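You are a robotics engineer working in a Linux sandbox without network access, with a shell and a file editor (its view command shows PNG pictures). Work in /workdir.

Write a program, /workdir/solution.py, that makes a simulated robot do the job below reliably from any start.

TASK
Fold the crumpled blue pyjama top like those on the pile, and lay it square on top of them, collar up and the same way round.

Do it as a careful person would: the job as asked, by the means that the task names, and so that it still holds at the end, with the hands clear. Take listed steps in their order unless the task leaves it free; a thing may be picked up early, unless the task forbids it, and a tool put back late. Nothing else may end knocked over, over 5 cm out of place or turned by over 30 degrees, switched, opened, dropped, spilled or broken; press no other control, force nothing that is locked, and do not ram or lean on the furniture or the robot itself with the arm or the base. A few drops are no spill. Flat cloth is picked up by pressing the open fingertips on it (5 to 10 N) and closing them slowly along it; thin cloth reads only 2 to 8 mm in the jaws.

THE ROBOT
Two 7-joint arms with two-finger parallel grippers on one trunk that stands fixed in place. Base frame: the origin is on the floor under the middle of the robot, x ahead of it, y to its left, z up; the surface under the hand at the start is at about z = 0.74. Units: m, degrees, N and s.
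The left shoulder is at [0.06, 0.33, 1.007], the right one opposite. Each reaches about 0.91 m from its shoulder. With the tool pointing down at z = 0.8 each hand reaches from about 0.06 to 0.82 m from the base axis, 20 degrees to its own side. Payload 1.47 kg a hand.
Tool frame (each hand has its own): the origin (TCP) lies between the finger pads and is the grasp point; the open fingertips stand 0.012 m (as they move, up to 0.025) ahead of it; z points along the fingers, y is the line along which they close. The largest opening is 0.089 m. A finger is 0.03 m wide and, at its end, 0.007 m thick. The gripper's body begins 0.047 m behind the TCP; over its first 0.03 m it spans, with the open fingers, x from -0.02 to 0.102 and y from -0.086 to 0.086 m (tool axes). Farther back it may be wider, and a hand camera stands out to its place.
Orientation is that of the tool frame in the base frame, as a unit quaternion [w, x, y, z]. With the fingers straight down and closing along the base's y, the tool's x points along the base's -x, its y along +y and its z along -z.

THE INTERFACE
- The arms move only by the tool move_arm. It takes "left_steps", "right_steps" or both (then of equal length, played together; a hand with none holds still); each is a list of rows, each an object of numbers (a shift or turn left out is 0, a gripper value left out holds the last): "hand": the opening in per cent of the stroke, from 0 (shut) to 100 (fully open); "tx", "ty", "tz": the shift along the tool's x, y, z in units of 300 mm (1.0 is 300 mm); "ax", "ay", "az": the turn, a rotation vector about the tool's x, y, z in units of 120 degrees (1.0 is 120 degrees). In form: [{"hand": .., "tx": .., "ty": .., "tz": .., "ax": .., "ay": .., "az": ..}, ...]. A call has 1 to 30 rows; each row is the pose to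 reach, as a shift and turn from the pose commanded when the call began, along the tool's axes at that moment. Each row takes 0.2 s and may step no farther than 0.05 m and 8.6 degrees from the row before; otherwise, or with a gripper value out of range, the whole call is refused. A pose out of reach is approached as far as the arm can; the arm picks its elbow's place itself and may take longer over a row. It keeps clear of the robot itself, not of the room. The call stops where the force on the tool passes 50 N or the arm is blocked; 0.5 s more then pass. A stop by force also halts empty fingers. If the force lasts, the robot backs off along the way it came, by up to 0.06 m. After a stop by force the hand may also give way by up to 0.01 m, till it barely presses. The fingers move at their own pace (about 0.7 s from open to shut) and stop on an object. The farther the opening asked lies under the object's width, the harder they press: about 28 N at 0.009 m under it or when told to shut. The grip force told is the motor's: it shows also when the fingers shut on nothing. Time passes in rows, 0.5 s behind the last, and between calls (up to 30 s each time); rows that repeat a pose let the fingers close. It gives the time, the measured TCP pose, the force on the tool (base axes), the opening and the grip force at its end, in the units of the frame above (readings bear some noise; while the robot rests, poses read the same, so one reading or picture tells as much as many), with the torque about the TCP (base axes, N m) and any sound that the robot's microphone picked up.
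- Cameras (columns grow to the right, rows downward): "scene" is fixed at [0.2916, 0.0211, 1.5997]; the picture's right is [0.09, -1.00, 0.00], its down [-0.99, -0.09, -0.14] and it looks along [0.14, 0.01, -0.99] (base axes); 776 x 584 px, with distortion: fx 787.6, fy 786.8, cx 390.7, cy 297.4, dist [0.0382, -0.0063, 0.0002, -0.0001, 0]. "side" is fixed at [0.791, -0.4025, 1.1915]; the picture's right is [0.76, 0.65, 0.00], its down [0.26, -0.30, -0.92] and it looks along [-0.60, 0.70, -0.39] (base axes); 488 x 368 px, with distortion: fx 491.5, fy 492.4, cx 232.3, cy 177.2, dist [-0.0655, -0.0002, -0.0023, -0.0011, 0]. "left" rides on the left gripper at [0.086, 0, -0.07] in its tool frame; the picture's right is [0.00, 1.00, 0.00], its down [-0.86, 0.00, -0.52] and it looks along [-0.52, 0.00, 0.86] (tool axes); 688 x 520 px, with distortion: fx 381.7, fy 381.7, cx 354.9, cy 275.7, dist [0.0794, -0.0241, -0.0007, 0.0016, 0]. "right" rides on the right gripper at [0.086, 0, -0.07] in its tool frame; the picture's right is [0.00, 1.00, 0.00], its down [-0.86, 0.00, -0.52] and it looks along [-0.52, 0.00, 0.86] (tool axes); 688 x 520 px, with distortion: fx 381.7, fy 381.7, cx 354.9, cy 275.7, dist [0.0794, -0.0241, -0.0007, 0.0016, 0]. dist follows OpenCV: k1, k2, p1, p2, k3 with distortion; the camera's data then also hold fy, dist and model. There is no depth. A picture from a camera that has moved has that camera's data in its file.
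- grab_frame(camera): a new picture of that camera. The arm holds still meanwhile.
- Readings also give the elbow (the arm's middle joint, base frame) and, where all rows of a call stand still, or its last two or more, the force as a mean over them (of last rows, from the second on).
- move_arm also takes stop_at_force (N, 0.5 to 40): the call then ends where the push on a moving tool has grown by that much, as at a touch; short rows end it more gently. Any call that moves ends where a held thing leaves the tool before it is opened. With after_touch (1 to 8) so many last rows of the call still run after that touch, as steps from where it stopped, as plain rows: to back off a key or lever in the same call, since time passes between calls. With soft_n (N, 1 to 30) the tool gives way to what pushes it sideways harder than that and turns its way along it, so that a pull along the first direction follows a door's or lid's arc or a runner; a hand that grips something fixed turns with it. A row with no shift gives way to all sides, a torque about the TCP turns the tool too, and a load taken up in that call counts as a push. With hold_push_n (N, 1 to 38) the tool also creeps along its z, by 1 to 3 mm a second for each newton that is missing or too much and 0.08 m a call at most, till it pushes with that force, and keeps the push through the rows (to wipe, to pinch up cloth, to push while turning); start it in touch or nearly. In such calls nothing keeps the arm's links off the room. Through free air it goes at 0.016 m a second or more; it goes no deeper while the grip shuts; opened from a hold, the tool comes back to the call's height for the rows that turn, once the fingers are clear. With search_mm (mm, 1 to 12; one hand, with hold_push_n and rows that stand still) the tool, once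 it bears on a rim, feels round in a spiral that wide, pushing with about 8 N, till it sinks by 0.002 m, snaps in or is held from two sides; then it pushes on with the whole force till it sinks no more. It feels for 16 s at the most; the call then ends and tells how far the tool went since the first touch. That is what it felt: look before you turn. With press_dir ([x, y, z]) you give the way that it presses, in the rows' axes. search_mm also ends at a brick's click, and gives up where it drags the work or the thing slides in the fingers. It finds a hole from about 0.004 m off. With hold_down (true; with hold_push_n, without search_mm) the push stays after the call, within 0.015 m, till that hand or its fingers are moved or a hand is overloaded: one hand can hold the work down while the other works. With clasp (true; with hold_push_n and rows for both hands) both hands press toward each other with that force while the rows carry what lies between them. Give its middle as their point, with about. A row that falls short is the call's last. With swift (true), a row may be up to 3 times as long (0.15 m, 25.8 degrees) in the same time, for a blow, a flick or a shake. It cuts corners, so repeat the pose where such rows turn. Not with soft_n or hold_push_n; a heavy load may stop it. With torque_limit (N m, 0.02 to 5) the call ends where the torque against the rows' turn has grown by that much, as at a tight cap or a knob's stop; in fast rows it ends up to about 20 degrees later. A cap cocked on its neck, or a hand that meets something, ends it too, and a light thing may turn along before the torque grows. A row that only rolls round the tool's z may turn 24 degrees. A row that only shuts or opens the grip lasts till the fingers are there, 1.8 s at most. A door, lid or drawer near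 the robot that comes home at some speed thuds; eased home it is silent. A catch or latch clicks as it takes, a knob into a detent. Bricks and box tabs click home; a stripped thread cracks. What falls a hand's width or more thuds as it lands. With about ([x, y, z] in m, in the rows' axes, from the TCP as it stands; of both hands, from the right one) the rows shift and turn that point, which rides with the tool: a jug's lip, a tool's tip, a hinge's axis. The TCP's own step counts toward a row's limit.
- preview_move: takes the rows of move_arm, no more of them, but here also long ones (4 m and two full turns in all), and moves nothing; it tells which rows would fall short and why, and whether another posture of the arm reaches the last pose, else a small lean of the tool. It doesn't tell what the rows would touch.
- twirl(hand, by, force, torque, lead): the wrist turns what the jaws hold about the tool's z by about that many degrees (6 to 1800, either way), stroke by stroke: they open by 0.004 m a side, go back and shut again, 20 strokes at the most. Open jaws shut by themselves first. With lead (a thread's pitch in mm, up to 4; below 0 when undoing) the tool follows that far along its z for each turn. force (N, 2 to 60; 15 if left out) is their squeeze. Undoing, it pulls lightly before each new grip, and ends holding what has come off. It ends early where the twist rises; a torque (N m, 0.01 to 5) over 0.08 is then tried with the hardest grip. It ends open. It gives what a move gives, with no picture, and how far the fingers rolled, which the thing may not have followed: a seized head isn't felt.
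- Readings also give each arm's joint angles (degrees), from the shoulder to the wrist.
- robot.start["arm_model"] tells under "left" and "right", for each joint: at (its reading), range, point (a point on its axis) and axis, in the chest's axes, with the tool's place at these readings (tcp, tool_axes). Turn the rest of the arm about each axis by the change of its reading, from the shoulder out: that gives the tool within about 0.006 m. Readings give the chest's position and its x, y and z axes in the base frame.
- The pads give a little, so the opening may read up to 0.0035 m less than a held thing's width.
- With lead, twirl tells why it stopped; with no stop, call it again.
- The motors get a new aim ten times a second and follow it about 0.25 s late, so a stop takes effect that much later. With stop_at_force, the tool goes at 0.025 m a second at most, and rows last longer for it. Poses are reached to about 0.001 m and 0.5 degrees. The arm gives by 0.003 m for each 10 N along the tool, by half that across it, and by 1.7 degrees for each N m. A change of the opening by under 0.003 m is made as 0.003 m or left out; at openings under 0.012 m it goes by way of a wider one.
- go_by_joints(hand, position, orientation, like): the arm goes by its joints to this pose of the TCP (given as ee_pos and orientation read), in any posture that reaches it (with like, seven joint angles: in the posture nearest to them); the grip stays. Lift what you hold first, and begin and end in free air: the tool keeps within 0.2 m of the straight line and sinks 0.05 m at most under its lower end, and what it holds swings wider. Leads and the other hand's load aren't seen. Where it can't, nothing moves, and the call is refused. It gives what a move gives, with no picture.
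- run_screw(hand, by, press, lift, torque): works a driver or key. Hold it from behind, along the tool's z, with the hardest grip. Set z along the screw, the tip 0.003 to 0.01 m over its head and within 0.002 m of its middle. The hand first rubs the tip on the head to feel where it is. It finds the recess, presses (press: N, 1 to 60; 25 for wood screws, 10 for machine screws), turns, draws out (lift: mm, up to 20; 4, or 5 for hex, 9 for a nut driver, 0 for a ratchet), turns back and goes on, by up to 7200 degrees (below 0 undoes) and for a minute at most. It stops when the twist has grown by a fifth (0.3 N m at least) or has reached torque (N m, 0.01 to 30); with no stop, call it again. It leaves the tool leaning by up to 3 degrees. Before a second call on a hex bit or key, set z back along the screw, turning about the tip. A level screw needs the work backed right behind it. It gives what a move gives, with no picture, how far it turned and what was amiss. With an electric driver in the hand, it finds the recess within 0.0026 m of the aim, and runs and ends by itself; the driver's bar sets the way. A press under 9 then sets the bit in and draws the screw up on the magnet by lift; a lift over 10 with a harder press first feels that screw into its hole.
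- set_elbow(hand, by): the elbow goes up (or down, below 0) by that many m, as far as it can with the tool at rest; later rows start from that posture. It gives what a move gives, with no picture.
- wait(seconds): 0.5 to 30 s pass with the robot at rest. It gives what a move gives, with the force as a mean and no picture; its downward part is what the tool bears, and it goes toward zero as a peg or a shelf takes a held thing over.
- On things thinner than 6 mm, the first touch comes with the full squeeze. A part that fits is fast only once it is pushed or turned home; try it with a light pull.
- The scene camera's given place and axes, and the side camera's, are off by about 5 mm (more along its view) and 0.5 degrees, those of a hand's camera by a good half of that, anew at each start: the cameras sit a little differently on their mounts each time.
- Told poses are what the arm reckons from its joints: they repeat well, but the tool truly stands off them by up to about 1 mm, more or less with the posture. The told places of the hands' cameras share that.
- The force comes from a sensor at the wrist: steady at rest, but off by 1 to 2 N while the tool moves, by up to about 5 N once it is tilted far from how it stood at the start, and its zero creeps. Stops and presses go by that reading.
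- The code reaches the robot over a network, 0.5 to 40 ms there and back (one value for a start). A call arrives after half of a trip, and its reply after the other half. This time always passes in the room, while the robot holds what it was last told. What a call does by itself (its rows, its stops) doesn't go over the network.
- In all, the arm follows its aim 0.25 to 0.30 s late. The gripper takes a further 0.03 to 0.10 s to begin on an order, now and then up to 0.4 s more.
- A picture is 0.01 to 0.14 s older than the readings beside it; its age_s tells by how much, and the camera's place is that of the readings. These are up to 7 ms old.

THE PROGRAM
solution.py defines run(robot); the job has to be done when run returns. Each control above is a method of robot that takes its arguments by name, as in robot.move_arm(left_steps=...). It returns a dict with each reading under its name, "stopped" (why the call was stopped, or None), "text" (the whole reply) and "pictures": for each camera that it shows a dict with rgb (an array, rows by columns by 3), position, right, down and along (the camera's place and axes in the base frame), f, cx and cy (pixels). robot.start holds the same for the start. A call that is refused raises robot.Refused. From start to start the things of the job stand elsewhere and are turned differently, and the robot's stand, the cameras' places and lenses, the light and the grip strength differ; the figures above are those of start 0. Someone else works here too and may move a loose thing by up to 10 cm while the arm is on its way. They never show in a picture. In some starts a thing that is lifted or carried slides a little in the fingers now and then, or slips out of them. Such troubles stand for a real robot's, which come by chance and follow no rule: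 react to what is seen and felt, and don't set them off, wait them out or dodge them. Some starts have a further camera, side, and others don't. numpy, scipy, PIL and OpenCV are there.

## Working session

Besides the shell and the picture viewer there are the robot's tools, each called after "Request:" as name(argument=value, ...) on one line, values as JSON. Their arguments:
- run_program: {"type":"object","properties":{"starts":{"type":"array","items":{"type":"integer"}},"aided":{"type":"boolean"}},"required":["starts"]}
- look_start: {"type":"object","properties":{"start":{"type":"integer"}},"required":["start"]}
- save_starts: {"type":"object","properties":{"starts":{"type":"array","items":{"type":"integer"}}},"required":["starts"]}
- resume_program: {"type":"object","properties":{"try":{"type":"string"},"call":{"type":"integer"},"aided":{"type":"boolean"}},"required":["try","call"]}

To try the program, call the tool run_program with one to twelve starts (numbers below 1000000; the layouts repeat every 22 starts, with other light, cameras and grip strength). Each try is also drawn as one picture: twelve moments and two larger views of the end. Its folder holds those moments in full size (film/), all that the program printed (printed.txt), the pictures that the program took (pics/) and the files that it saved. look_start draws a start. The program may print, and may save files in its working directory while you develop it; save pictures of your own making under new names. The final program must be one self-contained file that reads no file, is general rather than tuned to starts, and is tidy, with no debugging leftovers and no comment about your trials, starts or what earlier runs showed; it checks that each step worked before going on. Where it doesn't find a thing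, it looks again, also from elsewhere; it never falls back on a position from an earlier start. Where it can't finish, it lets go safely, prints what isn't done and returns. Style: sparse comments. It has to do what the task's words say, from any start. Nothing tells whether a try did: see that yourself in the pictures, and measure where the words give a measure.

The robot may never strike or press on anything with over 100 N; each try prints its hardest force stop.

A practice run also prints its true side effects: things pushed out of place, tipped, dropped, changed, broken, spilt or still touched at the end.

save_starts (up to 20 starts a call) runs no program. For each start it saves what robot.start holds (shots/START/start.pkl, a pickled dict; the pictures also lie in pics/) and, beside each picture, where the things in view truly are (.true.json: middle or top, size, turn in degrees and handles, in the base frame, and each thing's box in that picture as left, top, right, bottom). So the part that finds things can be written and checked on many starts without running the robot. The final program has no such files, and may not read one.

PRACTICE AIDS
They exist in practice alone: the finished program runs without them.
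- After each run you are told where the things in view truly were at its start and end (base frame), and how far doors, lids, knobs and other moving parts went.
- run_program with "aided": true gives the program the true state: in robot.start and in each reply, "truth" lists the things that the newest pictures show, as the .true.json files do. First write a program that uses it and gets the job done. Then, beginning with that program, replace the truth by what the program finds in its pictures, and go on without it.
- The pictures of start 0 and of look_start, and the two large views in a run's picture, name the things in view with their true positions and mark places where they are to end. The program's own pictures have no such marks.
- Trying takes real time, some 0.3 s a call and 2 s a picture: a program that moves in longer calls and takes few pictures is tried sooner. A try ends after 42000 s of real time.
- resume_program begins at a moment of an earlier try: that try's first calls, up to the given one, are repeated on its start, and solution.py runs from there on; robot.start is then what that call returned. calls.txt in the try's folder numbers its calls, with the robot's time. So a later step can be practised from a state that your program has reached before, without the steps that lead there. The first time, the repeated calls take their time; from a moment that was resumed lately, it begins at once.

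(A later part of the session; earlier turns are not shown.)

```bash
cd /workdir; cat src/f_hands.py
```

```text
# ---------------------------------------------------------------- handling cloth

OPENING, LET_GO = 0.034, 0.024
PRESS = 7.5
MOST_PINCHES = 44
LAY_RUN = 0.07
FOLD_ROLL, LAY_ROLL = 40, 30
WITHDRAWAL = [(0, 0), (0, 0), (0.018, 0.009), (0.04, 0.026), (0.055, 0.06), (0.06, 0.1)]

Plan = collections.namedtuple('Plan', 'cost spots poses keys ends onward centre')
Hang = collections.namedtuple('Hang', 'spots own shape upward')


@dataclasses.dataclass
class Spot:
    """A place to pinch, with the way into the cloth and the line along which the jaws should close."""
    point: np.ndarray
    inward: np.ndarray
    closing: np.ndarray
    care: float = 0.3
    thickness: float = 0.005
    opening: float = OPENING
    roll: float = 0.0

    def shut(self, pose):
        """The pose after a pinch in which the inner finger has stayed in its place."""
        jaws = tool_axes(pose)[0, :2, 1]
        return shifted(pose, jaws * np.clip(1.4 * jaws @ self.inward, -1, 1) * self.opening / 2)


class Hands:
    """Pinching, laying and folding."""

    def __init__(self, arms, bench):
        self.arms, self.bench = arms, bench
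        self.holding, self.released, self.pinches = set(), [], 0

    def just_held(self, point):
        return any(length(point - place) < 0.07 for place in self.released)

    def feasible(self, poses, keys):
        """Whether the hands can come down on the poses and then follow the keys."""
        over = {h: shifted(p, z=0.11) for h, p in poses.items()}
        idle = {h: self.arms.parked(h) for h in HANDS if h not in poses}
        return self.arms.feasible(self.arms.trace({h: [p, *keys[h]] for h, p in poses.items()}, over), idle)

    def choices(self, spots, goals, turn=0.0):
        return {h: self.arms.grip_choices(h, s, self.bench.floor(s.point) + 0.01, goals[h], turn)
                for h, s in spots.items()}

    def holds(self, hand):
        return self.arms.gap(hand) > 0.001

    def check_hold(self):
        if not all(self.holds(h) for h in self.holding):
            raise Trouble('the cloth is not in the fingers')

    def press_on(self, spots, poses):
        """Set the open fingertips on the spots, with a light push."""
        arms, resting = self.arms, {}
        for hand, pose in poses.items():
            spot = spots[hand]
            cloth = max(0.003, spot.thickness - spot.opening * abs(tool_axes(pose)[0, 2, 1]))
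            resting[hand] = shifted(pose, z=self.bench.floor(spot.point) + cloth + overhang(pose, spot.opening) - pose[2])
        for hand in set(HANDS) - set(poses):
            arms.travel({hand: [arms.parked(hand)]})
        arms.travel({h: [shifted(p, z=0.11)] for h, p in resting.items()}, spot.opening)
        for hand in poses:
            arms.raise_elbow(hand)
        arms.move({h: [shifted(p, z=0.06)] for h, p in resting.items()})
        zero = {h: arms.force(h)[2] for h in poses}
        arms.move({h: [shifted(p, z=0.008), p] for h, p in resting.items()})
        for _ in range(9):
            push = {h: arms.force(h)[2] - zero[h] for h in poses}
            if all(5 <= p <= 10 for p in push.values()):
                break
            arms.play({h: [shifted(arms.pose(h), z=-0.004 if p < 0.8 else (p - PRESS) * 0.0004)]
                       for h, p in push.items()})

    def pinch(self, spots, poses):
        if self.pinches == MOST_PINCHES:
            raise GiveUp('too many steps have failed')
        self.pinches += 1
        self.press_on(spots, poses)
        share, rows = np.array([0.25, 0.5, 0.75, 1, 1]), {}
        for hand, spot in spots.items():
            pose, gaps = self.arms.pose(hand), spot.opening * (1 - share)
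            rows[hand] = pose + share[:, None] * (spot.shut(pose) - pose)
            rows[hand][:, 2] += [overhang(pose, max(gap, spot.thickness)) - overhang(pose, spot.opening) for gap in gaps]
        self.holding = set(poses)
        self.arms.play(rows, gaps)
        self.check_hold()

    def release(self, onward=np.zeros(2)):
        """Open a little and draw the fingers off the cloth, onward where the arms can."""
        arms = self.arms
        poses, self.holding = {h: arms.pose(h) for h in self.holding}, set()
        self.released = [pose[:2] for pose in poses.values()]
        for share in (1, 0.5, 0):
            rows = {h: arms.leaned(h, [shifted(p, onward * share * far, z) for far, z in WITHDRAWAL])
                    for h, p in poses.items()}
            if arms.feasible(rows):
                break
        arms.play(rows, LET_GO + max(arms.gap(h) for h in poses) - 0.005)

    def set_down(self):
        """After a failed step: bring what is still held down on the free table and let go."""
        arms, bench = self.arms, self.bench
        try:
            for hand in [h for h in self.holding if not self.holds(h)]:
                self.holding.remove(hand)
                arms.move({hand: [shifted(arms.pose(hand), z=0.06)]}, 0.05)
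                if self.holding and arms.pose(hand)[2] > bench.pile_height + 0.12:
                    arms.travel({hand: [arms.parked(hand)]})
            poses = {h: arms.pose(h) for h in self.holding}
            if poses and min(p[2] for p in poses.values()) > bench.pile_height + 0.06:
                middle = np.mean([p[:3] for p in poses.values()], 0)
                over = bench.workplace - middle[:2]
                arms.move({h: [shifted(p, over), shifted(p, over, bench.height + 0.08 - middle[2])]
                           for h, p in poses.items()})
                bench.middle = bench.workplace
        except Trouble:
            pass
        if self.holding:
            with contextlib.suppress(Trouble):
                self.release()

    def attempt(self, step, plan):
        """Whether the step ran to its end; the hands are empty after it either way."""
        try:
            step(plan)
        except Trouble:
            self.set_down()
            return False
        return True

    def let_go_pose(self, hand, point, yaw, lean, z):
        limits = self.arms.bearing(hand, point) + np.array([-1, 1]) * (YAW_RANGE - 10)
        pose = self.arms.leaned(hand, np.r_[point, z, np.clip(yaw, *limits), lean])[0]
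        return shifted(pose, z=overhang(pose, LET_GO))

    def route(self, picks, ends, drag, depths, floor):
        """Key poses from the pinch up to a free hang, from where the cloth is drawn out along `drag`."""
        tops, short = {}, max(depths.values()) < 0.25
        for hand, end in ends.items():
            tops[hand] = shifted(end, -drag * (depths[hand] + LAY_RUN), floor + depths[hand] + 0.035 - end[2])
            tops[hand][4:] = way(self.arms.bearing(hand, tops[hand])) * np.clip((tops[hand][2] - 1.05) * 150, 0, 35)
            if short:
                tops[hand][4:] = across(drag) * (end[4:] @ across(drag))
        before, after = (np.mean([p[:2] for p in poses.values()], 0) for poses in (picks, tops))
        stages = ((0, 0.3), (0.03, 1), (0.5, 1), (1, 1)) if short else ((0.03, 0.2), (0.25, 0.65), (0.6, 0.95), (1, 1))
        keys = {}
        for hand, pick in picks.items():
            a, b = pick[:2] - before, tops[hand][:2] - after
            keys[hand] = []
            for share, rise in stages:
                key = pick + share * (tops[hand] - pick)
                key[4:] = pick[4:] + rise * (tops[hand][4:] - pick[4:])
                key[:2] = before + share * (after - before) + (
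                    max(length(a) - 0.006 * rise, 0) * way(heading(a) + share * wrap(heading(b) - heading(a))))
                key[2] = pick[2] + rise * (tops[hand][2] - pick[2])
                keys[hand].append(key)
        return keys

    def plan_carry(self, hand, spot, place, turn, drag, depth):
        """A pinch and a path that lay a folded edge on the pile, as level in the fingers as it was taken."""
        arms, floor = self.arms, self.bench.pile_height
        for cost, poses in arms.grips(self.choices({hand: spot}, {hand: place}, turn), 12):
            pick = spot.shut(poses[hand])
            axes = Rotation.from_euler('z', turn, degrees=True).as_matrix() @ tool_axes(pick)[0]
            rolled = math.degrees(math.atan2(-axes[:2, 2] @ drag, -axes[2, 2]))
            for roll in range(LAY_ROLL, -36, -5):
                tipping = Rotation.from_rotvec(np.r_[across(drag), 0] * (roll - rolled), degrees=True).as_matrix()
                end = pose_of(np.r_[place, floor + 0.007 + spot.thickness], tipping @ axes, pick[3] + turn)
                end = shifted(end, z=overhang(end, LET_GO))
                if abs(arms.leaned(hand, end) - end).max() < 1:
                    keys = self.route({hand: pick}, {hand: end}, drag, {hand: depth}, floor)
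                    if self.feasible({hand: pick}, {hand: keys[hand] + [end, shifted(end, z=0.09)]}):
                        cost += ((LAY_ROLL - roll) / 30) ** 2 + arms.strain(hand, place, floor)
                        return Plan(cost, {hand: spot}, poses, keys, {hand: end}, drag, self.bench.pile.centre)
        return None

    def plan_move(self, spots, places, turn, drag, depths):
        """Pinch poses and paths that lay the spots at the places on the table, or None."""
        floor = self.bench.height
        for cost, poses in self.arms.grips(self.choices(spots, places, turn)):
            picks = {h: spots[h].shut(p) for h, p in poses.items()}
            for roll in (LAY_ROLL, 0):
                ends = {h: self.let_go_pose(h, places[h], p[3] + turn, -drag * roll, floor + 0.007 + spots[h].thickness)
                        for h, p in picks.items()}
                keys = self.route(picks, ends, drag, depths, floor)
                if self.feasible(picks, {h: keys[h] + [ends[h], shifted(ends[h], z=0.09)] for h in keys}):
                    return Plan(cost, spots, poses, keys, ends, drag, None)
        return None

    def plan_lay(self, hang, later, mirrors=(1,)):
        """The best way to hang the cloth from its spots and draw it out on the table.

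        The hang gives the spots, the outline and the way up in the cloth's own axes; `later` rates a placement.
        """
        arms, bench, spots = self.arms, self.bench, hang.spots
        own, middle = np.array(hang.own), hang.shape.mean(0)
        depths = own @ hang.upward - (hang.shape @ hang.upward).min()
        x, y, turn, mirror = (g.ravel() for g in np.meshgrid(
            np.arange(bench.edge + 0.1, 0.8, 0.015), np.arange(-0.4, 0.45, 0.025), np.arange(0, 360, 10), mirrors))
        keep = sample(bench.clear, np.c_[x, y]) < -0.08
        centre, turn, mirror = np.c_[x, y][keep], turn[keep], mirror[keep]

        def place(points):
            points = (np.atleast_2d(points) - middle)[:, None] * np.c_[mirror, np.ones(len(mirror))]
            return centre + turned(points, turn)

        rim, ends = place(np.vstack([hang.shape, resample(hang.shape, 0.07)])), place(own)
        drag = place(middle + hang.upward)[0] - centre
        tops, high = ends - drag * (depths[:, None, None] + LAY_RUN), bench.height + depths.max()
        trail = np.vstack([rim - drag * LAY_RUN, rim])
        cost = (later(place, mirror < 0) + excess(sample(bench.clear, trail) + 0.015, 0.015).max(0)
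                + excess(sample(bench.roomy, ends) + 0.1, 0.02).max(0)
                + excess(np.maximum(bench.sides[0] - tops[..., 1], tops[..., 1] - bench.sides[1]) + 0.3, 0.06).max(0)
                + excess(bench.edge + 0.02 - rim[..., 0], 0.04).max(0)
                + (trail[..., 0].min(0) < bench.edge) * (drag[:, 1] / 0.6) ** 2
                + 50 * ((ends[..., 0] < bench.edge + 0.02) | (sample(bench.clear, ends) > -0.015)).any(0))
        options = []
        for hands in itertools.permutations(HANDS, len(own)):
            if len(own) == 1:
                twist = np.zeros(len(cost))
                strain = (arms.strain(hands[0], ends[0], bench.height) + arms.strain(hands[0], spots[0].point)
                          + 0.5 * arms.strain(hands[0], tops[0], high) + excess(bench.edge + 0.12 - tops[0][:, 0], 0.03))
            else:
                a, b = (hands.index(h) for h in HANDS)
                twist = wrap(heading(ends[a] - ends[b]) - heading(spots[a].point - spots[b].point))
                strain = (arms.pair_strain(spots[a].point, spots[b].point) + (twist / 110) ** 4
                          + 0.5 * arms.pair_strain(ends[a], ends[b], bench.height)
                          + 0.3 * arms.pair_strain(*(ends[[a, b]] + 0.05 * drag), bench.height).clip(0, 20)
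                          + 0.3 * arms.pair_strain(tops[a], tops[b], high))
            options += [((cost + strain)[k], hands, k, twist[k]) for k in np.argsort(cost + strain)[:600]]
        tried = []
        for total, hands, k, twist in sorted(options):
            if total > 60 or len(tried) == 15:
                break
            if any(hands == h and length(ends[:, k] - ends[:, j]).max() < 0.04 for h, j in tried):
                continue
            tried.append((hands, k))
            plan = self.plan_move(dict(zip(hands, spots)), dict(zip(hands, ends[:, k])), twist, drag[k],
                                  dict(zip(hands, depths)))
            if plan:
                return plan._replace(cost=total + 0.5 * plan.cost, centre=centre[k])
        return None

    def stretch(self, ends):
        """Draw the hands apart till the cloth between them is taut; the ends are brought to that width."""
        arms = self.arms

        def span(poses):
            return poses['left'][:3] - poses['right'][:3]

        def widened(poses, width):
            change = unit(span(poses)) * (width - length(span(poses))) / 2
            return {h: shifted(p, SIDE[h] * change[:2], SIDE[h] * change[2]) for h, p in poses.items()}

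        slack = None
        while True:
            now = {h: arms.pose(h) for h in HANDS}
            width = length(span(now))
            pull = (arms.force('right') - arms.force('left')) @ unit(span(now)) / 2
            slack = min(pull, 0.2) if slack is None else slack
            wider, last = widened(now, width + 0.028), widened(ends, width + 0.028)
            if (pull > slack + 0.55 or width > 0.47 or not arms.feasible(arms.trace({h: [wider[h], last[h]] for h in HANDS}))
                    or any(p[0] < self.bench.edge or sample(self.bench.clear, p[None, :2])[0] > 0 for p in last.values())):
                return widened(ends, width - np.clip((pull - slack - 0.7) * 0.012, 0, 0.022))
            arms.move({h: [p] for h, p in wider.items()})
            self.check_hold()

    def lay(self, plan):
        arms = self.arms
        self.pinch(plan.spots, plan.poses)
        arms.move(plan.keys)
        self.check_hold()
        ends = self.stretch(plan.ends) if len(plan.ends) == 2 else plan.ends
        arms.move({h: [end] for h, end in ends.items()})
        self.check_hold()
        self.bench.middle = plan.centre
        self.release(plan.onward)

    def arc(self, hand, pick, origin, normal, height, roll):
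        radius = max((pick[:2] - origin) @ normal - 0.015 * abs(way(pick[3]) @ normal), 0.04)
        lean = pick[4:] + normal * (roll - pick[4:] @ normal) * (roll > 0)
        end = self.let_go_pose(hand, pick[:2] - 2 * radius * normal, pick[3], lean, self.bench.height + height)
        keys = []
        for angle in np.radians(np.arange(30, 181, 30)):
            key = pick + (end - pick) * angle / math.pi
            key[:2] = pick[:2] - normal * radius * (1 - math.cos(angle))
            keys.append(shifted(key, z=min(0.75 * radius + 0.01, radius) * math.sin(angle)))
        return keys

    def plan_fold(self, spots, origin, normal, height):
        """Pinch poses and arcs that turn the flap on the normal's side over the line through the origin."""
        plans = []
        for hands in itertools.permutations(HANDS, len(spots)):
            taken = dict(zip(hands, spots))
            goals = {h: mirrored(s.point, normal, origin @ normal) for h, s in taken.items()}
            for (cost, poses), roll in itertools.product(self.arms.grips(self.choices(taken, goals), 10), (FOLD_ROLL, 0)):
                picks = {h: taken[h].shut(p) for h, p in poses.items()}
                keys = {h: self.arc(h, p, origin, normal, height, roll) for h, p in picks.items()}
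                if self.feasible(picks, {h: k + [shifted(k[-1], z=0.09)] for h, k in keys.items()}):
                    cost += sum(self.arms.strain(h, goal, self.bench.height) for h, goal in goals.items()).clip(0, 5) / 2
                    plans.append(Plan(cost, taken, poses, keys, None, -normal, None))
                    break
        return min(plans, key=lambda plan: plan.cost, default=None)

    def fold(self, plan):
        self.pinch(plan.spots, plan.poses)
        self.arms.move(plan.keys, step=0.035)
        self.check_hold()
        self.release(plan.onward)
```

```bash
cd /workdir; cat src/g_job.py; cat dev/debug.py dev/ids0.py dev/x3.py
```

```text
# ---------------------------------------------------------------- spreading

NEARLY_FLAT = 0.112
HEM, CUFFS = (('hem', 1), ('hem', -1)), (('cuff', 1), ('cuff', -1))
SIDES = {side: (('hem', side), ('cuff', side)) for side in (1, -1)}
# For each pair of corners: the way up when the top hangs from it, and the pairs that then come out clean.
HOLDS = {SIDES[1]: (way(-7), [SIDES[-1]]), SIDES[-1]: (way(187), [SIDES[1]]),
         HEM: (way(-90), list(SIDES.values())), CUFFS: (way(90), [HEM])}
HELD_AT = {'hem': np.array([0.14, -0.19]), 'cuff': np.array([0.22, 0.11])}
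FLAW_COST = {'hem': 18, 'cuff': 12}
STRIP = np.array([[0, 0], [-0.2, 0.08], [-0.46, 0.05], [-0.46, -0.05], [-0.2, -0.08]])
TIP_INSET, EDGE_INSET = 0.022, 0.013
NECK_RIM = FINE_RIM[(abs(FINE_RIM[:, 0]) < 0.1) & (FINE_RIM[:, 1] > 0)]
HEM_RIM = FINE_RIM[(abs(FINE_RIM[:, 0]) < 0.07) & (FINE_RIM[:, 1] < 0)]


def spot_inside(blob, tip, inward, closing=None, inset=TIP_INSET, **more):
    """A spot just inside a tip of the cloth, and on the table."""
    depths = np.arange(inset, 0.1, 0.003)
    points = tip + depths[:, None] * inward
    good = (points[:, 0] > blob.brink + 0.02) & (sample(blob.distance, points) < -0.008)
    return Spot(points[np.argmax(good)], inward, inward if closing is None else closing, **more)


class Spreader:
    """Works on the top till it lies flat, face down and within reach."""

    def __init__(self, arms, bench, hands):
        self.arms, self.bench, self.hands = arms, bench, hands
        self.moves = []
        self.chance = np.random.default_rng(0)

    def two_hands(self, picks, goals=None):
        """The strain of two hands pinching at a pair of points and going on to another, whichever hand takes which."""
        def strain(left, right):
            onward = 0 if goals is None else self.arms.pair_strain(goals[left], goals[right], self.bench.height)
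            return self.arms.pair_strain(picks[left], picks[right]) + 0.5 * onward
        return np.minimum(strain(0, 1), strain(1, 0))

    def one_hand(self, picks, goals):
        return np.minimum(*(self.arms.strain(h, picks) + 0.5 * self.arms.strain(h, goals, self.bench.height)
                            for h in HANDS))

    def corner_picks(self, place, names):
        """Where the corners of a flat top are pinched, and a cost for what of them hangs over the brink."""
        points = place([HELD_AT[kind] * [side, 1] for kind, side in names])
        hanging = np.maximum(self.bench.edge + 0.03 - points[..., 0], 0)
        points[..., 0] += hanging
        return points, sum(excess(part, 0.008 if kind == 'hem' else 0.03) for part, (kind, _) in zip(hanging, names))

    def folding_strain(self, place):
        hem, collar = place([[0.064, -0.195], [-0.064, -0.195]]), place([[0.064, 0.16], [-0.064, 0.16]])
        cost = np.minimum(self.two_hands(hem, collar), 14 + self.one_hand(hem.mean(0), collar.mean(0)))
        for side, names in SIDES.items():
            (picks, hanging), goals = self.corner_picks(place, names), place([[side * 0.03, -0.19], [-side * 0.02, 0.11]])
            cost += hanging + np.minimum(self.two_hands(picks, goals), 4 + self.one_hand(picks, goals).sum(0))
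        cost += excess(self.bench.edge + 0.02 - place([[0.14, 0.175], [-0.14, 0.175]])[..., 0], 0.01).max(0)
        return cost + self.one_hand(place([0, 0])[0], self.bench.pile.centre).clip(0, 20)

    def holding_strain(self, place, pairs):
        picks = [self.corner_picks(place, names) for names in pairs]
        return np.min([self.two_hands(points) + hanging for points, hanging in picks], 0)

    def nearness(self, place, shape):
        reach = np.minimum(*(self.arms.strain(h, place(shape)) for h in HANDS)).clip(0, 6).max(0)
        return reach + excess(length(place(shape.mean(0))[0] - self.bench.workplace), 0.08)

    def corner_spot(self, fit, name, upward):
        """The spot at a corner, the point of the pattern that is then held, and how far the corner is spoilt."""
        corner, inward = CORNERS[name]
        guess = fit.place(corner)
        way_in = unit(fit.place(corner + 0.03 * inward) - guess)
        tip = fit.blob.corner(guess, way_in)
        creased = abs(fit.crease_distance(corner)) < 0.04
        if creased:
            spot = spot_inside(fit.blob, tip, fit.blob.inward(tip))
        elif name[0] == 'hem':
            spot = spot_inside(fit.blob, tip, way_in, unit(guess - fit.place(corner - 0.02 * upward)), care=0.6)
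        else:
            spot = spot_inside(fit.blob, tip, way_in)
        flaw = np.clip((length(spot.point - guess) - TIP_INSET - 0.012) / 0.025, 0.4 * self.hands.just_held(spot.point), 1)
        held = corner + inward * (np.clip((spot.point - guess) @ way_in, TIP_INSET, 0.05) + 0.012)
        return spot, held, max(flaw, creased)

    def plan_hold(self, fit, names, patience):
        """Hang the top from two of its corners and lay it out; a further step costs `patience`."""
        inside = [CORNERS[n][0] + 0.02 * CORNERS[n][1] for n in names]
        if any(fit.doubled(p) and abs(fit.crease_distance(p)) > 0.04 for p in inside):
            return None
        upward, clean = HOLDS[names]
        spots, own, flaws = zip(*(self.corner_spot(fit, n, upward) for n in names))
        flat = 0 if names == CUFFS else 0.9 - 0.6 * max(flaws)
        front = fit.front_chance()

        def later(place, flipped):
            done = flat * np.where(flipped, front, 1 - front)
            holding = np.minimum(self.holding_strain(place, clean), 8 + self.holding_strain(place, SIDES.values()))
            return done * np.minimum(self.folding_strain(place), 45) + (1 - done) * patience + (1.1 - done) * holding

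        shape = folded(PATTERN, upward, (np.array(own) @ upward).max() + 0.04)
        plan = self.hands.plan_lay(Hang(spots, own, shape, upward), later, (1, -1))
        spoilt = sum(FLAW_COST[kind] * flaw for (kind, _), flaw in zip(names, flaws))
        return plan and plan._replace(cost=plan.cost + spoilt + 5 * (names == CUFFS) + 4 * self.moves[-4:].count(names))

    def plan_pair(self, blob, a, b):
        """Hang the cloth from two tips of which nothing more is known."""
        def later(place, _):
            return self.nearness(place, shape) + 0.5 * self.two_hands(place(shape[1:3])).clip(0, 12)
        spots = [spot_inside(blob, tip, blob.inward(tip), thickness=0.007) for tip in (a, b)]
        half, depth = (0.23, 0.33) if length(a - b) > 0.36 else (0.21, 0.43)
        shape = np.array([[half, 0], [0.15, -depth], [-0.15, -depth], [-half, 0]])
        return self.hands.plan_lay(Hang(spots, shape[[0, 3]], shape, way(90)), later)

    def plan_strip(self, blob, tip):
        """Hang the cloth from one tip and draw it out long."""
        def later(place, _):
            return self.two_hands(place([[0, 0], [-0.42, 0]])) + 0.5 * self.nearness(place, STRIP)
        spot = spot_inside(blob, tip, blob.inward(tip), thickness=0.007)
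        return self.hands.plan_lay(Hang([spot], STRIP[:1], STRIP, way(0)), later)

    def untangle(self, blob):
        """For a top whose lie isn't understood: draw it out from a fresh tip, then hang it from both ends."""
        ends, before = blob.ends(), self.moves[-1] if self.moves else None
        if length(ends[1] - ends[0]) > {'strip': 0.3, 'ends': np.inf, None: np.inf}.get(before, 0.4):
            plan = self.plan_pair(blob, *ends)
            if plan:
                return 'ends', plan
        tips = [tip for tip, _, _ in blob.tips()] + list(ends)
        doubt = min(0.02 * len(self.moves), 0.4)
        tips.sort(key=lambda tip: 0.1 * self.hands.just_held(tip)
                  - length(tip - blob.centre) * self.chance.uniform(1 - doubt, 1))
        for tip in tips + list(blob.outline[::20]):
            plan = self.plan_strip(blob, tip)
            if plan:
                return 'strip', plan
        raise GiveUp('no part of the top is within reach')

    def ready(self, fit, misses):
        """Whether the top is flat enough to be folded; the demands ease with each try that fell short."""
        ease = min(misses, 6)
        hem, cuffs = (fit.missing([CORNERS[n][0] for n in names]).max() for names in (HEM, CUFFS))
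        return (fit.blob.motif is None and fit.error < 0.7 + 0.08 * ease
                and hem < 0.035 + 0.004 * ease and cuffs < 0.055 + 0.004 * ease
                and fit.missing(NECK_RIM).max() < 0.012 + 0.001 * ease
                and fit.missing(HEM_RIM).max() < 0.02 + 0.002 * ease
                and self.folding_strain(lambda points: fit.place(np.atleast_2d(points))[:, None])[0] < 30 + 8 * misses)

    def spread(self):
        misses = 0
        while True:
            blob = self.bench.look()
            fit = Fit.flat(blob)
            if blob.area > NEARLY_FLAT and fit.error < 1.4 and fit.worst < 0.09:
                if self.ready(fit, misses):
                    self.moves.append('fold')
                    return fit
                misses += blob.motif is None
            else:
                fit = Fit.creased(blob)
                fit = fit if fit.error < 0.7 and fit.worst < 0.06 and fit.agrees() else None
            plans = [(names, self.plan_hold(fit, names, 20 + 6 * misses)) for names in HOLDS] if fit else []
            plans = [(names, plan) for names, plan in plans if plan]
            kind, plan = min(plans, key=lambda pair: pair[1].cost) if plans else self.untangle(blob)
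            self.moves.append(kind)
            self.hands.attempt(self.hands.lay, plan)


# ---------------------------------------------------------------- folding and stacking

LAST_FRESH_START = 32
SIZE_MARGIN = np.array([0.012, 0.008])
SIDE_BULGE, END_BULGE = 0.009, 0.007
HEM_TAPER, ONE_HAND_TAPER = 0.014, 0.03
FOLD_GRIP = 0.017


class Job:
    def __init__(self, robot):
        self.arms = Arms(robot)
        self.bench = Bench(robot, self.arms)
        self.hands = Hands(self.arms, self.bench)
        self.spreader = Spreader(self.arms, self.bench, self.hands)

    def size(self):
        """The length and width to fold to; the pile's rounded edges make it look a little smaller."""
        return np.array([self.bench.pile.length, self.bench.pile.width]) + SIZE_MARGIN

    def leeway(self):
        """A factor on the limits that grows as the steps run out."""
        return np.interp(self.hands.pinches, [14, LAST_FRESH_START], [1.0, 1.3])

    def flap_spots(self, fit, origin, normal, least):
        """Spots at the cuff and the hem corner of a side, as far as they still lie beyond the crease."""
        blob, lengthwise = fit.blob, way(fit.turn + 90)
        beyond, along = (blob.outline - origin) @ normal, fit.own(blob.outline)[:, 1]
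        spots = []
        sleeve, hem = (beyond > least) & (along > 0), (beyond > least) & (along < -0.08)
        if sleeve.any():
            tip = blob.outline[sleeve][np.argmax((beyond + 0.5 * along)[sleeve])]
            spots.append(spot_inside(blob, tip, unit(-normal - 0.4 * lengthwise), normal, care=0.6))
        if hem.any():
            tip = blob.outline[hem][np.argmax((beyond - 0.7 * along)[hem])]
            spots.append(spot_inside(blob, tip + 0.018 * lengthwise, -normal, inset=EDGE_INSET, care=0.6))
        return spots

    def fold_side(self, fit, side, half_widths, height):
        """Fold one side over, with both hands or corner by corner; the half widths are those at hem and shoulder."""
        for tries in range(5):
            origin, upper = fit.place(np.c_[side * half_widths, [HEM_LINE, COLLAR_LINE]])
            normal = -side * across(unit(upper - origin))
            spots = self.flap_spots(fit, origin, normal, 0.035 if tries else 0.02)
            if not spots:
                return fit
            plans = (self.hands.plan_fold(some, origin + SIDE_BULGE * normal, normal, height)
                     for some in [spots] + [[spot] for spot in spots])
            plan = next((plan for plan in plans if plan and (plan.cost < 10 or len(plan.spots) == 1)), None)
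            if not plan:
                raise Trouble('a side is out of reach')
            self.hands.attempt(self.hands.fold, plan)
            fit = fit.followed(self.bench.look(0.008), origin, normal)
            if fit.error > 0.7:
                raise Trouble('the top has lost its shape')
        raise Trouble('a side does not stay folded')

    def fold_sides(self, fit):
        width, lengthwise = self.size()[1], way(fit.turn + 90)
        both = self.plan_half(fit.place([0, HEM_LINE]), lengthwise, width - HEM_TAPER, fit.centre, 2)
        half_widths = np.array([width - (HEM_TAPER if both else ONE_HAND_TAPER), width]) / 2
        side = 1 if way(fit.turn)[0] < 0 else -1
        fit = self.fold_side(fit, side, half_widths, 0.012)
        crease, _ = fit.blob.edge(fit.place([0, 0.09]), side * way(fit.turn), 0.16)
        short = np.clip(width / 2 - abs(fit.own(crease)[0]), -0.016, 0.016)
        fit = self.fold_side(fit, -side, half_widths + 0.5 * short, 0.017)
        return Box(fit.blob, lengthwise)

    def plan_half(self, hem, axis, width, crease, count):
        asides = [0] if count == 1 else [width / 2 - 0.02, 0.02 - width / 2]
        spots = [Spot(hem + EDGE_INSET * axis + aside * across(axis), axis, axis, care=1.0 if count == 2 else 3.0,
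                      thickness=0.008) for aside in asides]
        return self.hands.plan_fold(spots, crease, -axis, 0.024)

    def check_strip(self, strip):
        sides = [strip.blob.edge(strip.place(0.1), s * across(strip.axis), 0.14)[0] for s in (1, -1)]
        misfit = max(abs(length(sides[0] - sides[1]) + 0.004 - self.size()[1]) / 0.021, strip.spill / 0.02,
                     abs(strip.length - COLLAR_LINE + HEM_LINE) / 0.035, (1 - strip.fill) / 0.13)
        if misfit > self.leeway() and self.hands.pinches < LAST_FRESH_START:
            raise Trouble('the sides are not folded to the width of the pile')

    def fold_in_half(self, strip):
        for _ in range(3):
            self.check_strip(strip)
            upper = max(self.size()[0], strip.length / 2 + 0.012) - END_BULGE
            (left, _), (right, _) = (strip.blob.edge(strip.place(0.04 - strip.length / 2), s * across(strip.axis), 0.05)
                                     for s in (1, -1))
            hem = strip.place(-strip.length / 2, strip.own((left + right) / 2)[1])
            plans = (self.plan_half(hem, strip.axis, length(left - right), strip.place(strip.length / 2 - upper), count)
                     for count in (2, 1))
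            plan = next((plan for plan in plans if plan), None)
            if not plan:
                raise Trouble('the hem is out of reach')
            self.hands.attempt(self.hands.fold, plan)
            strip = Box(self.bench.look(0.014), strip.axis)
            if strip.length < 0.3:
                return strip
        raise Trouble('the hem does not stay folded')

    def plan_carry(self, bundle, aim):
        """Take the bundle by its folded edge, let it hang and lay it on the pile with the printed half up."""
        pile = self.bench.pile
        spot = Spot(bundle.place(0.006 - bundle.length / 2), bundle.axis, bundle.axis,
                    care=5, thickness=0.012, opening=0.05, roll=24)
        axis = way(heading(pile.axis) + aim[2])
        place = pile.place(*aim[:2]) + (FOLD_GRIP - bundle.length / 2) * axis
        turn = wrap(heading(axis) - heading(bundle.axis) + 180 * (bundle.blob.motif is None))
        plans = [self.hands.plan_carry(hand, spot, place, some, -axis, bundle.length - 0.03)
                 for hand in HANDS for some in (turn, turn - math.copysign(360, turn))]
        if not any(plans):
            raise Trouble('the folded top is out of reach')
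        return min(filter(None, plans), key=lambda plan: plan.cost)

    def shape_fault(self, bundle):
        """How far the bundle is from a neat one of the pile's size; the limit is 1."""
        return max(abs([bundle.length, bundle.width] - self.size()).max() / 0.021,
                   bundle.spill / 0.012, (1 - bundle.fill) / 0.13)

    def place_fault(self, top):
        """How far the top is from lying square on the pile, front up and collar to collar; the limit is 1."""
        if top.blob.motif is None:
            return np.inf
        pile, half = self.bench.pile, self.size() / 2
        motif = top.own(top.blob.motif) - [top.length / 2 - COLLAR_LINE + MOTIF[1], 0]
        return max((abs(pile.own(top.blob.outline)) - half).max() / 0.012,
                   (half - abs(pile.own(top.corners()))).max() / 0.018,
                   abs(wrap(heading(top.axis) - heading(pile.axis))) / 6, abs(motif).max() / 0.028)

    def stack(self, bundle):
        bench, aim = self.bench, np.zeros(3)
        bench.measure_pile(bench.pile.centre)
        for tries in range(5):
            if self.shape_fault(bundle) > 1.8 - 0.3 * min(tries, 2) and self.hands.pinches < LAST_FRESH_START:
                break
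            laid = self.hands.attempt(self.hands.lay, self.plan_carry(bundle, aim))
            if not laid and bundle.blob.motif is None:
                bundle = Box(bench.look(0.014), bundle.axis)
                continue
            bundle = bench.look_on_pile()
            if max(self.shape_fault(bundle), self.place_fault(bundle)) < max(self.leeway(), 1 + 0.07 * tries):
                return
            if bundle.blob.motif is None:
                break
            off = np.r_[bench.pile.own(bundle.centre), wrap(heading(bundle.axis) - heading(bench.pile.axis))]
            aim -= laid * 0.5 * np.clip(off, [-0.02, -0.015, -6], [0.02, 0.015, 6])
        raise Trouble('the top does not lie neatly on the pile')

    def run(self):
        self.bench.survey()
        for _ in range(8):
            try:
                return self.stack(self.fold_in_half(self.fold_sides(self.spreader.spread())))
            except Trouble as trouble:
                reason = trouble
                self.hands.set_down()
            if self.hands.pinches >= LAST_FRESH_START:
                break
        raise GiveUp(reason)


def run(robot):
    job = Job(robot)
    try:
        job.run()
    except (GiveUp, Trouble, robot.Refused) as reason:
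        job.hands.set_down()
        print('The top is not folded and stacked:', reason)


# ================================================================ development only
import time as _time
import traceback as _traceback
_T0 = _time.time()
_LAST = {'n': 0, 'truth': {}, 'dir': '.'}


def note(*a):
    with open(_LAST['dir'] + '/log.txt', 'a') as f:
        print(*a, file=f)


def r3(v, n=3):
    return np.round(np.asarray(v, float), n).tolist()


class Spy:
    def __init__(self, robot):
        self.r, self.start, self.Refused, self.calls, self.t = robot, robot.start, robot.Refused, 0, 0
        self.keep(robot.start)

    def keep(self, s):
        for t in s.get('truth') or []:
            _LAST['truth'][t['name']] = t

    def __getattr__(self, name):
        def call(**kw):
            try:
                s = getattr(self.r, name)(**kw)
            except self.Refused as e:
                note('   REFUSED', name, e)
                raise
            self.calls += 1
            self.keep(s)
            self.t = s.get('time_s', self.t)
            if name != 'grab_frame':
                hs = [h for h in HANDS if h + '_steps' in kw or kw.get('hand') == h]
                n = len(kw.get(hs[0] + '_steps', []))
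                note(f"   #{self.calls} {self.t:.1f}s r{_time.time() - _T0:.0f} {name[:4]}{n}", *(
                    f"{h[0].upper()} {r3(s[h + '_ee_pos'])} F{r3(s[h + '_ft_force'], 1)} g{s[h + '_finger_gap'] * 1000:.1f} q{[int(v) for v in s[h + '_joint angles']]}" for h in hs),
                    'STOP ' + s['stopped'] if s['stopped'] else '')
                extra = [l[:160] for l in s['text'].split('\n') if l and not l.startswith(('left_', 'right_', 'chest', 'time_s', 'left joints', 'right joints', 'truth', 'stopped', 'stops so far'))]
                if extra:
                    note('      ', extra)
            return s
        return call


def truth_blue():
    return _LAST['truth'].get('blue pyjama top')


def colour(view):
    return np.dstack([view.layer(lambda c: c[..., k].astype(np.float32)) for k in (2, 1, 0)]).astype(np.uint8)


def save_map(im, tag, centre=None):
    _LAST['n'] += 1
    if centre is not None:
        c = int(np.clip(to_cells(centre)[0], 230, im.shape[1] - 230))
        im = im[10:450, c - 230:c + 230]
    cv2.imwrite(f"{_LAST['dir']}/m{_LAST['n']:02d}_{tag}.png", im[::-1, ::-1])


def spy_on(cls, name, after=None, before=None):
    inner = getattr(cls, name)

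    def outer(self, *a, **kw):
        if before:
            before(self, *a, **kw)
        out = inner(self, *a, **kw)
        if after:
            after(self, out, *a, **kw)
        return out
    setattr(cls, name, outer)


def _found(self, out, pictures, measure, z, name):
    view, blob = out
    _LAST['view'], _LAST['blob'] = view, blob
    t = truth_blue()
    note(f'FOUND {name} pics {len(view.pictures)} z {z:.3f} area {blob.area:.4f} centre', r3(blob.centre), 'long', r3(length(np.diff(blob.ends(), axis=0))))
    im = colour(view)
    _LAST['im'] = im.copy()
    if t and name != 'pile':
        note('   truth', {k: v for k, v in t.items() if k not in ('name', 'box')})
    save_map(im, name[:4], blob.centre)
    np.savez_compressed(f"{_LAST['dir']}/m{_LAST['n']:02d}.npz", mask=blob.mask)


def _fitted(self, out, blob, guess, errors):
    note(f'FIT n{len(errors)} motif {blob.motif is not None} err {self.error:.2f} worst {self.worst:.3f} centre', r3(self.centre), f'turn {self.turn:.1f} crease {heading(self.normal):.0f} offset {self.offset:.3f}')
    _LAST['fit'] = self


def _boxed(self, out, blob, axis):
    note(f'BOX centre {r3(self.centre)} axis {heading(self.axis):.1f} w {self.width:.3f} l {self.length:.3f} fill {self.fill:.2f} spill {self.spill:.3f}')


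def _planned(self, plan, *a, **kw):
    note('ACT cost', round(float(plan.cost), 1), _LAST.pop('kind', ''), {h: r3(p, 2) for h, p in plan.poses.items()}, '->',
         {h: r3(p, 2) for h, p in (plan.ends or {h: k[-1] for h, k in plan.keys.items()}).items()}, kw)
    im = _LAST['im'].copy()
    fit = _LAST.pop('fit', None)
    if fit:
        cv2.polylines(im, [np.int32(to_cells(fit.place(resample(PATTERN, 0.004))))], True, (0, 255, 255), 1)
    for h, p in plan.poses.items():
        col = (0, 0, 255) if h == 'left' else (0, 255, 0)
        for s in (1, -1):
            f = p[:2] + s * across(way(p[3])) * plan.spots[h].opening / 2
            cv2.polylines(im, [np.int32(to_cells([f - 0.015 * way(p[3]), f + 0.015 * way(p[3])]))], False, col, 2)
        path = [p] + list(plan.keys[h]) + ([plan.ends[h]] if plan.ends else [])
        cv2.polylines(im, [np.int32(to_cells(np.array(path)[:, :2]))], False, col, 1)
    save_map(im, 'act', _LAST['blob'].centre)


def _surveyed(self, out):
    note('SURVEY edge', r3(self.edge), 'height', r3(self.height, 4), 'pile', r3(self.pile_height, 4), _LAST['truth'].get('folded green pyjama top'))
    save_map(np.uint8(self.clear < 0) * 200, 'clear')


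spy_on(Bench, 'find', _found)
spy_on(Bench, 'survey', _surveyed)
spy_on(Fit, '__init__', _fitted)
spy_on(Box, '__init__', _boxed)
spy_on(Hands, 'lay', before=_planned)
spy_on(Hands, 'fold', before=_planned)
spy_on(Spreader, 'untangle', lambda self, out, blob: (_LAST.pop('fit', None), _LAST.update(kind=out[0])))
spy_on(Spreader, 'plan_hold', lambda self, out, fit, names, patience: note('   hold', names, 'front', round(float(fit.front_chance()), 2), out and round(float(out.cost), 1), 'flaws', [_LAST.get('flaws', {}).get(n) for n in names]))
spy_on(Spreader, 'ready', lambda self, out, fit, misses: note('READY', out, 'misses', misses, 'corners', r3(fit.missing([c for c, _ in CORNERS.values()])), 'neck', r3(fit.missing(NECK_RIM).max()), 'hem', r3(fit.missing(HEM_RIM).max()),
       'strain', r3(self.folding_strain(lambda points: fit.place(np.atleast_2d(points))[:, None])[0], 1)))
spy_on(Hands, 'set_down', before=lambda self: note('SET DOWN', _traceback.format_exc().strip().split('\n')[-1]))
spy_on(Job, 'shape_fault', lambda self, out, b: note('   shape fault', r3(out, 2)))
spy_on(Job, 'place_fault', lambda self, out, t: note('   place fault', r3(out, 2), 'off', r3(self.bench.pile.own(t.centre)), r3(wrap(heading(t.axis) - heading(self.bench.pile.axis)), 1),
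       'out', r3((abs(self.bench.pile.own(t.blob.outline)) - self.size() / 2).max(0)), 'in', r3((self.size() / 2 - abs(self.bench.pile.own(t.corners()))).max(0)),
       'motif', t.blob.motif is not None and r3(t.own(t.blob.motif) - [t.length / 2 - COLLAR_LINE + MOTIF[1], 0])))
spy_on(Spreader, 'corner_spot', lambda self, out, fit, name, up: _LAST.setdefault('flaws', {}).update({name: round(float(out[2]), 1)}))
_run = run


def run(robot):
    spy = Spy(robot)
    try:
        (experiment if 'experiment' in globals() else _run)(spy)
    except Exception:
        note(_traceback.format_exc())
        print('crash', _traceback.format_exc().strip().split('\n')[-1])
    note('END', spy.t, truth_blue())
IDS = {0: [0.4225, 0.1883, 1.0206, 0.4502, -0.109, 1.0499], 1: [0.3961, 0.504, 1.0573, 0.4598, 0.0497, 1.0126], 2: [0.4297, 0.1716, 1.0031, 0.4346, -0.1586, 1.0547], 3: [0.3535, 0.1693, 1.0951, 0.417, -0.2003, 1.0191], 4: [0.4016, 0.2297, 1.0579, 0.4288, -0.1746, 1.0075], 5: [0.4942, 0.3484, 1.0389, 0.5076, -0.0801, 1.0699], 6: [0.4297, 0.1718, 1.0664, 0.437, -0.1528, 1.0504], 7: [0.4995, 0.3356, 1.038, 0.3798, -0.0951, 1.0774], 8: [0.3621, 0.149, 1.1041, 0.3706, -0.1266, 1.0788], 9: [0.4625, 0.0142, 1.03, 0.4624, -0.4758, 1.0638], 10: [0.438, 0.1501, 1.0392, 0.3685, -0.1324, 1.094], 11: [0.4429, 0.4631, 1.021, 0.4627, -0.0112, 1.0071], 12: [0.4277, 0.3156, 1.0277, 0.4626, -0.0128, 0.9974], 13: [0.3691, 0.131, 1.103, 0.427, -0.1787, 1.0052], 14: [0.3783, 0.389, 1.103, 0.4602, -0.0511, 1.0142], 15: [0.4508, 0.1059, 1.0497, 0.4154, -0.2039, 1.0259], 16: [0.4418, 0.1381, 0.9988, 0.4192, -0.1964, 1.0529], 17: [0.4517, 0.2055, 1.0487, 0.4349, -0.1598, 1.0611], 18: [0.4552, 0.2459, 1.0891, 0.4293, -0.1734, 1.0213], 19: [0.4985, 0.3385, 1.0231, 0.3862, -0.0641, 1.0611], 20: [0.4627,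 -0.0057, 1.0746, 0.4799, -0.4234, 1.0826], 21: [0.5158, -0.0253, 0.9968, 0.3598, -0.4128, 1.0915]}


def start_id(s):
    v = np.array(list(s['left_ee_pos']) + list(s['right_ee_pos']))
    return min(IDS, key=lambda i: np.linalg.norm(v - IDS[i]))


def extra_pictures(robot, tag=''):
    for cam in ('scene', 'side'):
        if cam in robot.start['pictures'] and type(robot.r).__name__ != 'Mock':
            robot.grab_frame(camera=cam)
    note('PICS', tag, robot.calls)


CAP = 7000


def _timed(self, *a, **kw):
    if _time.time() - _T0 > CAP:
        raise GiveUp('time')


spy_on(Hands, 'pinch', before=_timed)
spy_on(Hands, 'release', before=lambda self, *a: extra_pictures(self.arms.robot, 'before release'))
spy_on(Hands, 'stretch', after=lambda self, out, ends: extra_pictures(self.arms.robot, 'hang'))
spy_on(Job, 'fold_sides', before=lambda self, fit: (note('FLAT at call', self.arms.robot.calls), extra_pictures(self.arms.robot, 'flat')))
spy_on(Job, 'fold_in_half', before=lambda self, strip: (note('STRIP at call', self.arms.robot.calls), extra_pictures(self.arms.robot, 'strip')))
spy_on(Job, 'stack', before=lambda self, b: (note('BUNDLE at call', self.arms.robot.calls), extra_pictures(self.arms.robot, 'bundle')),
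       after=lambda self, out, b: note('DONE'))
spy_on(Bench, 'look_on_pile', after=lambda self, out: extra_pictures(self.robot, 'placed'))
```

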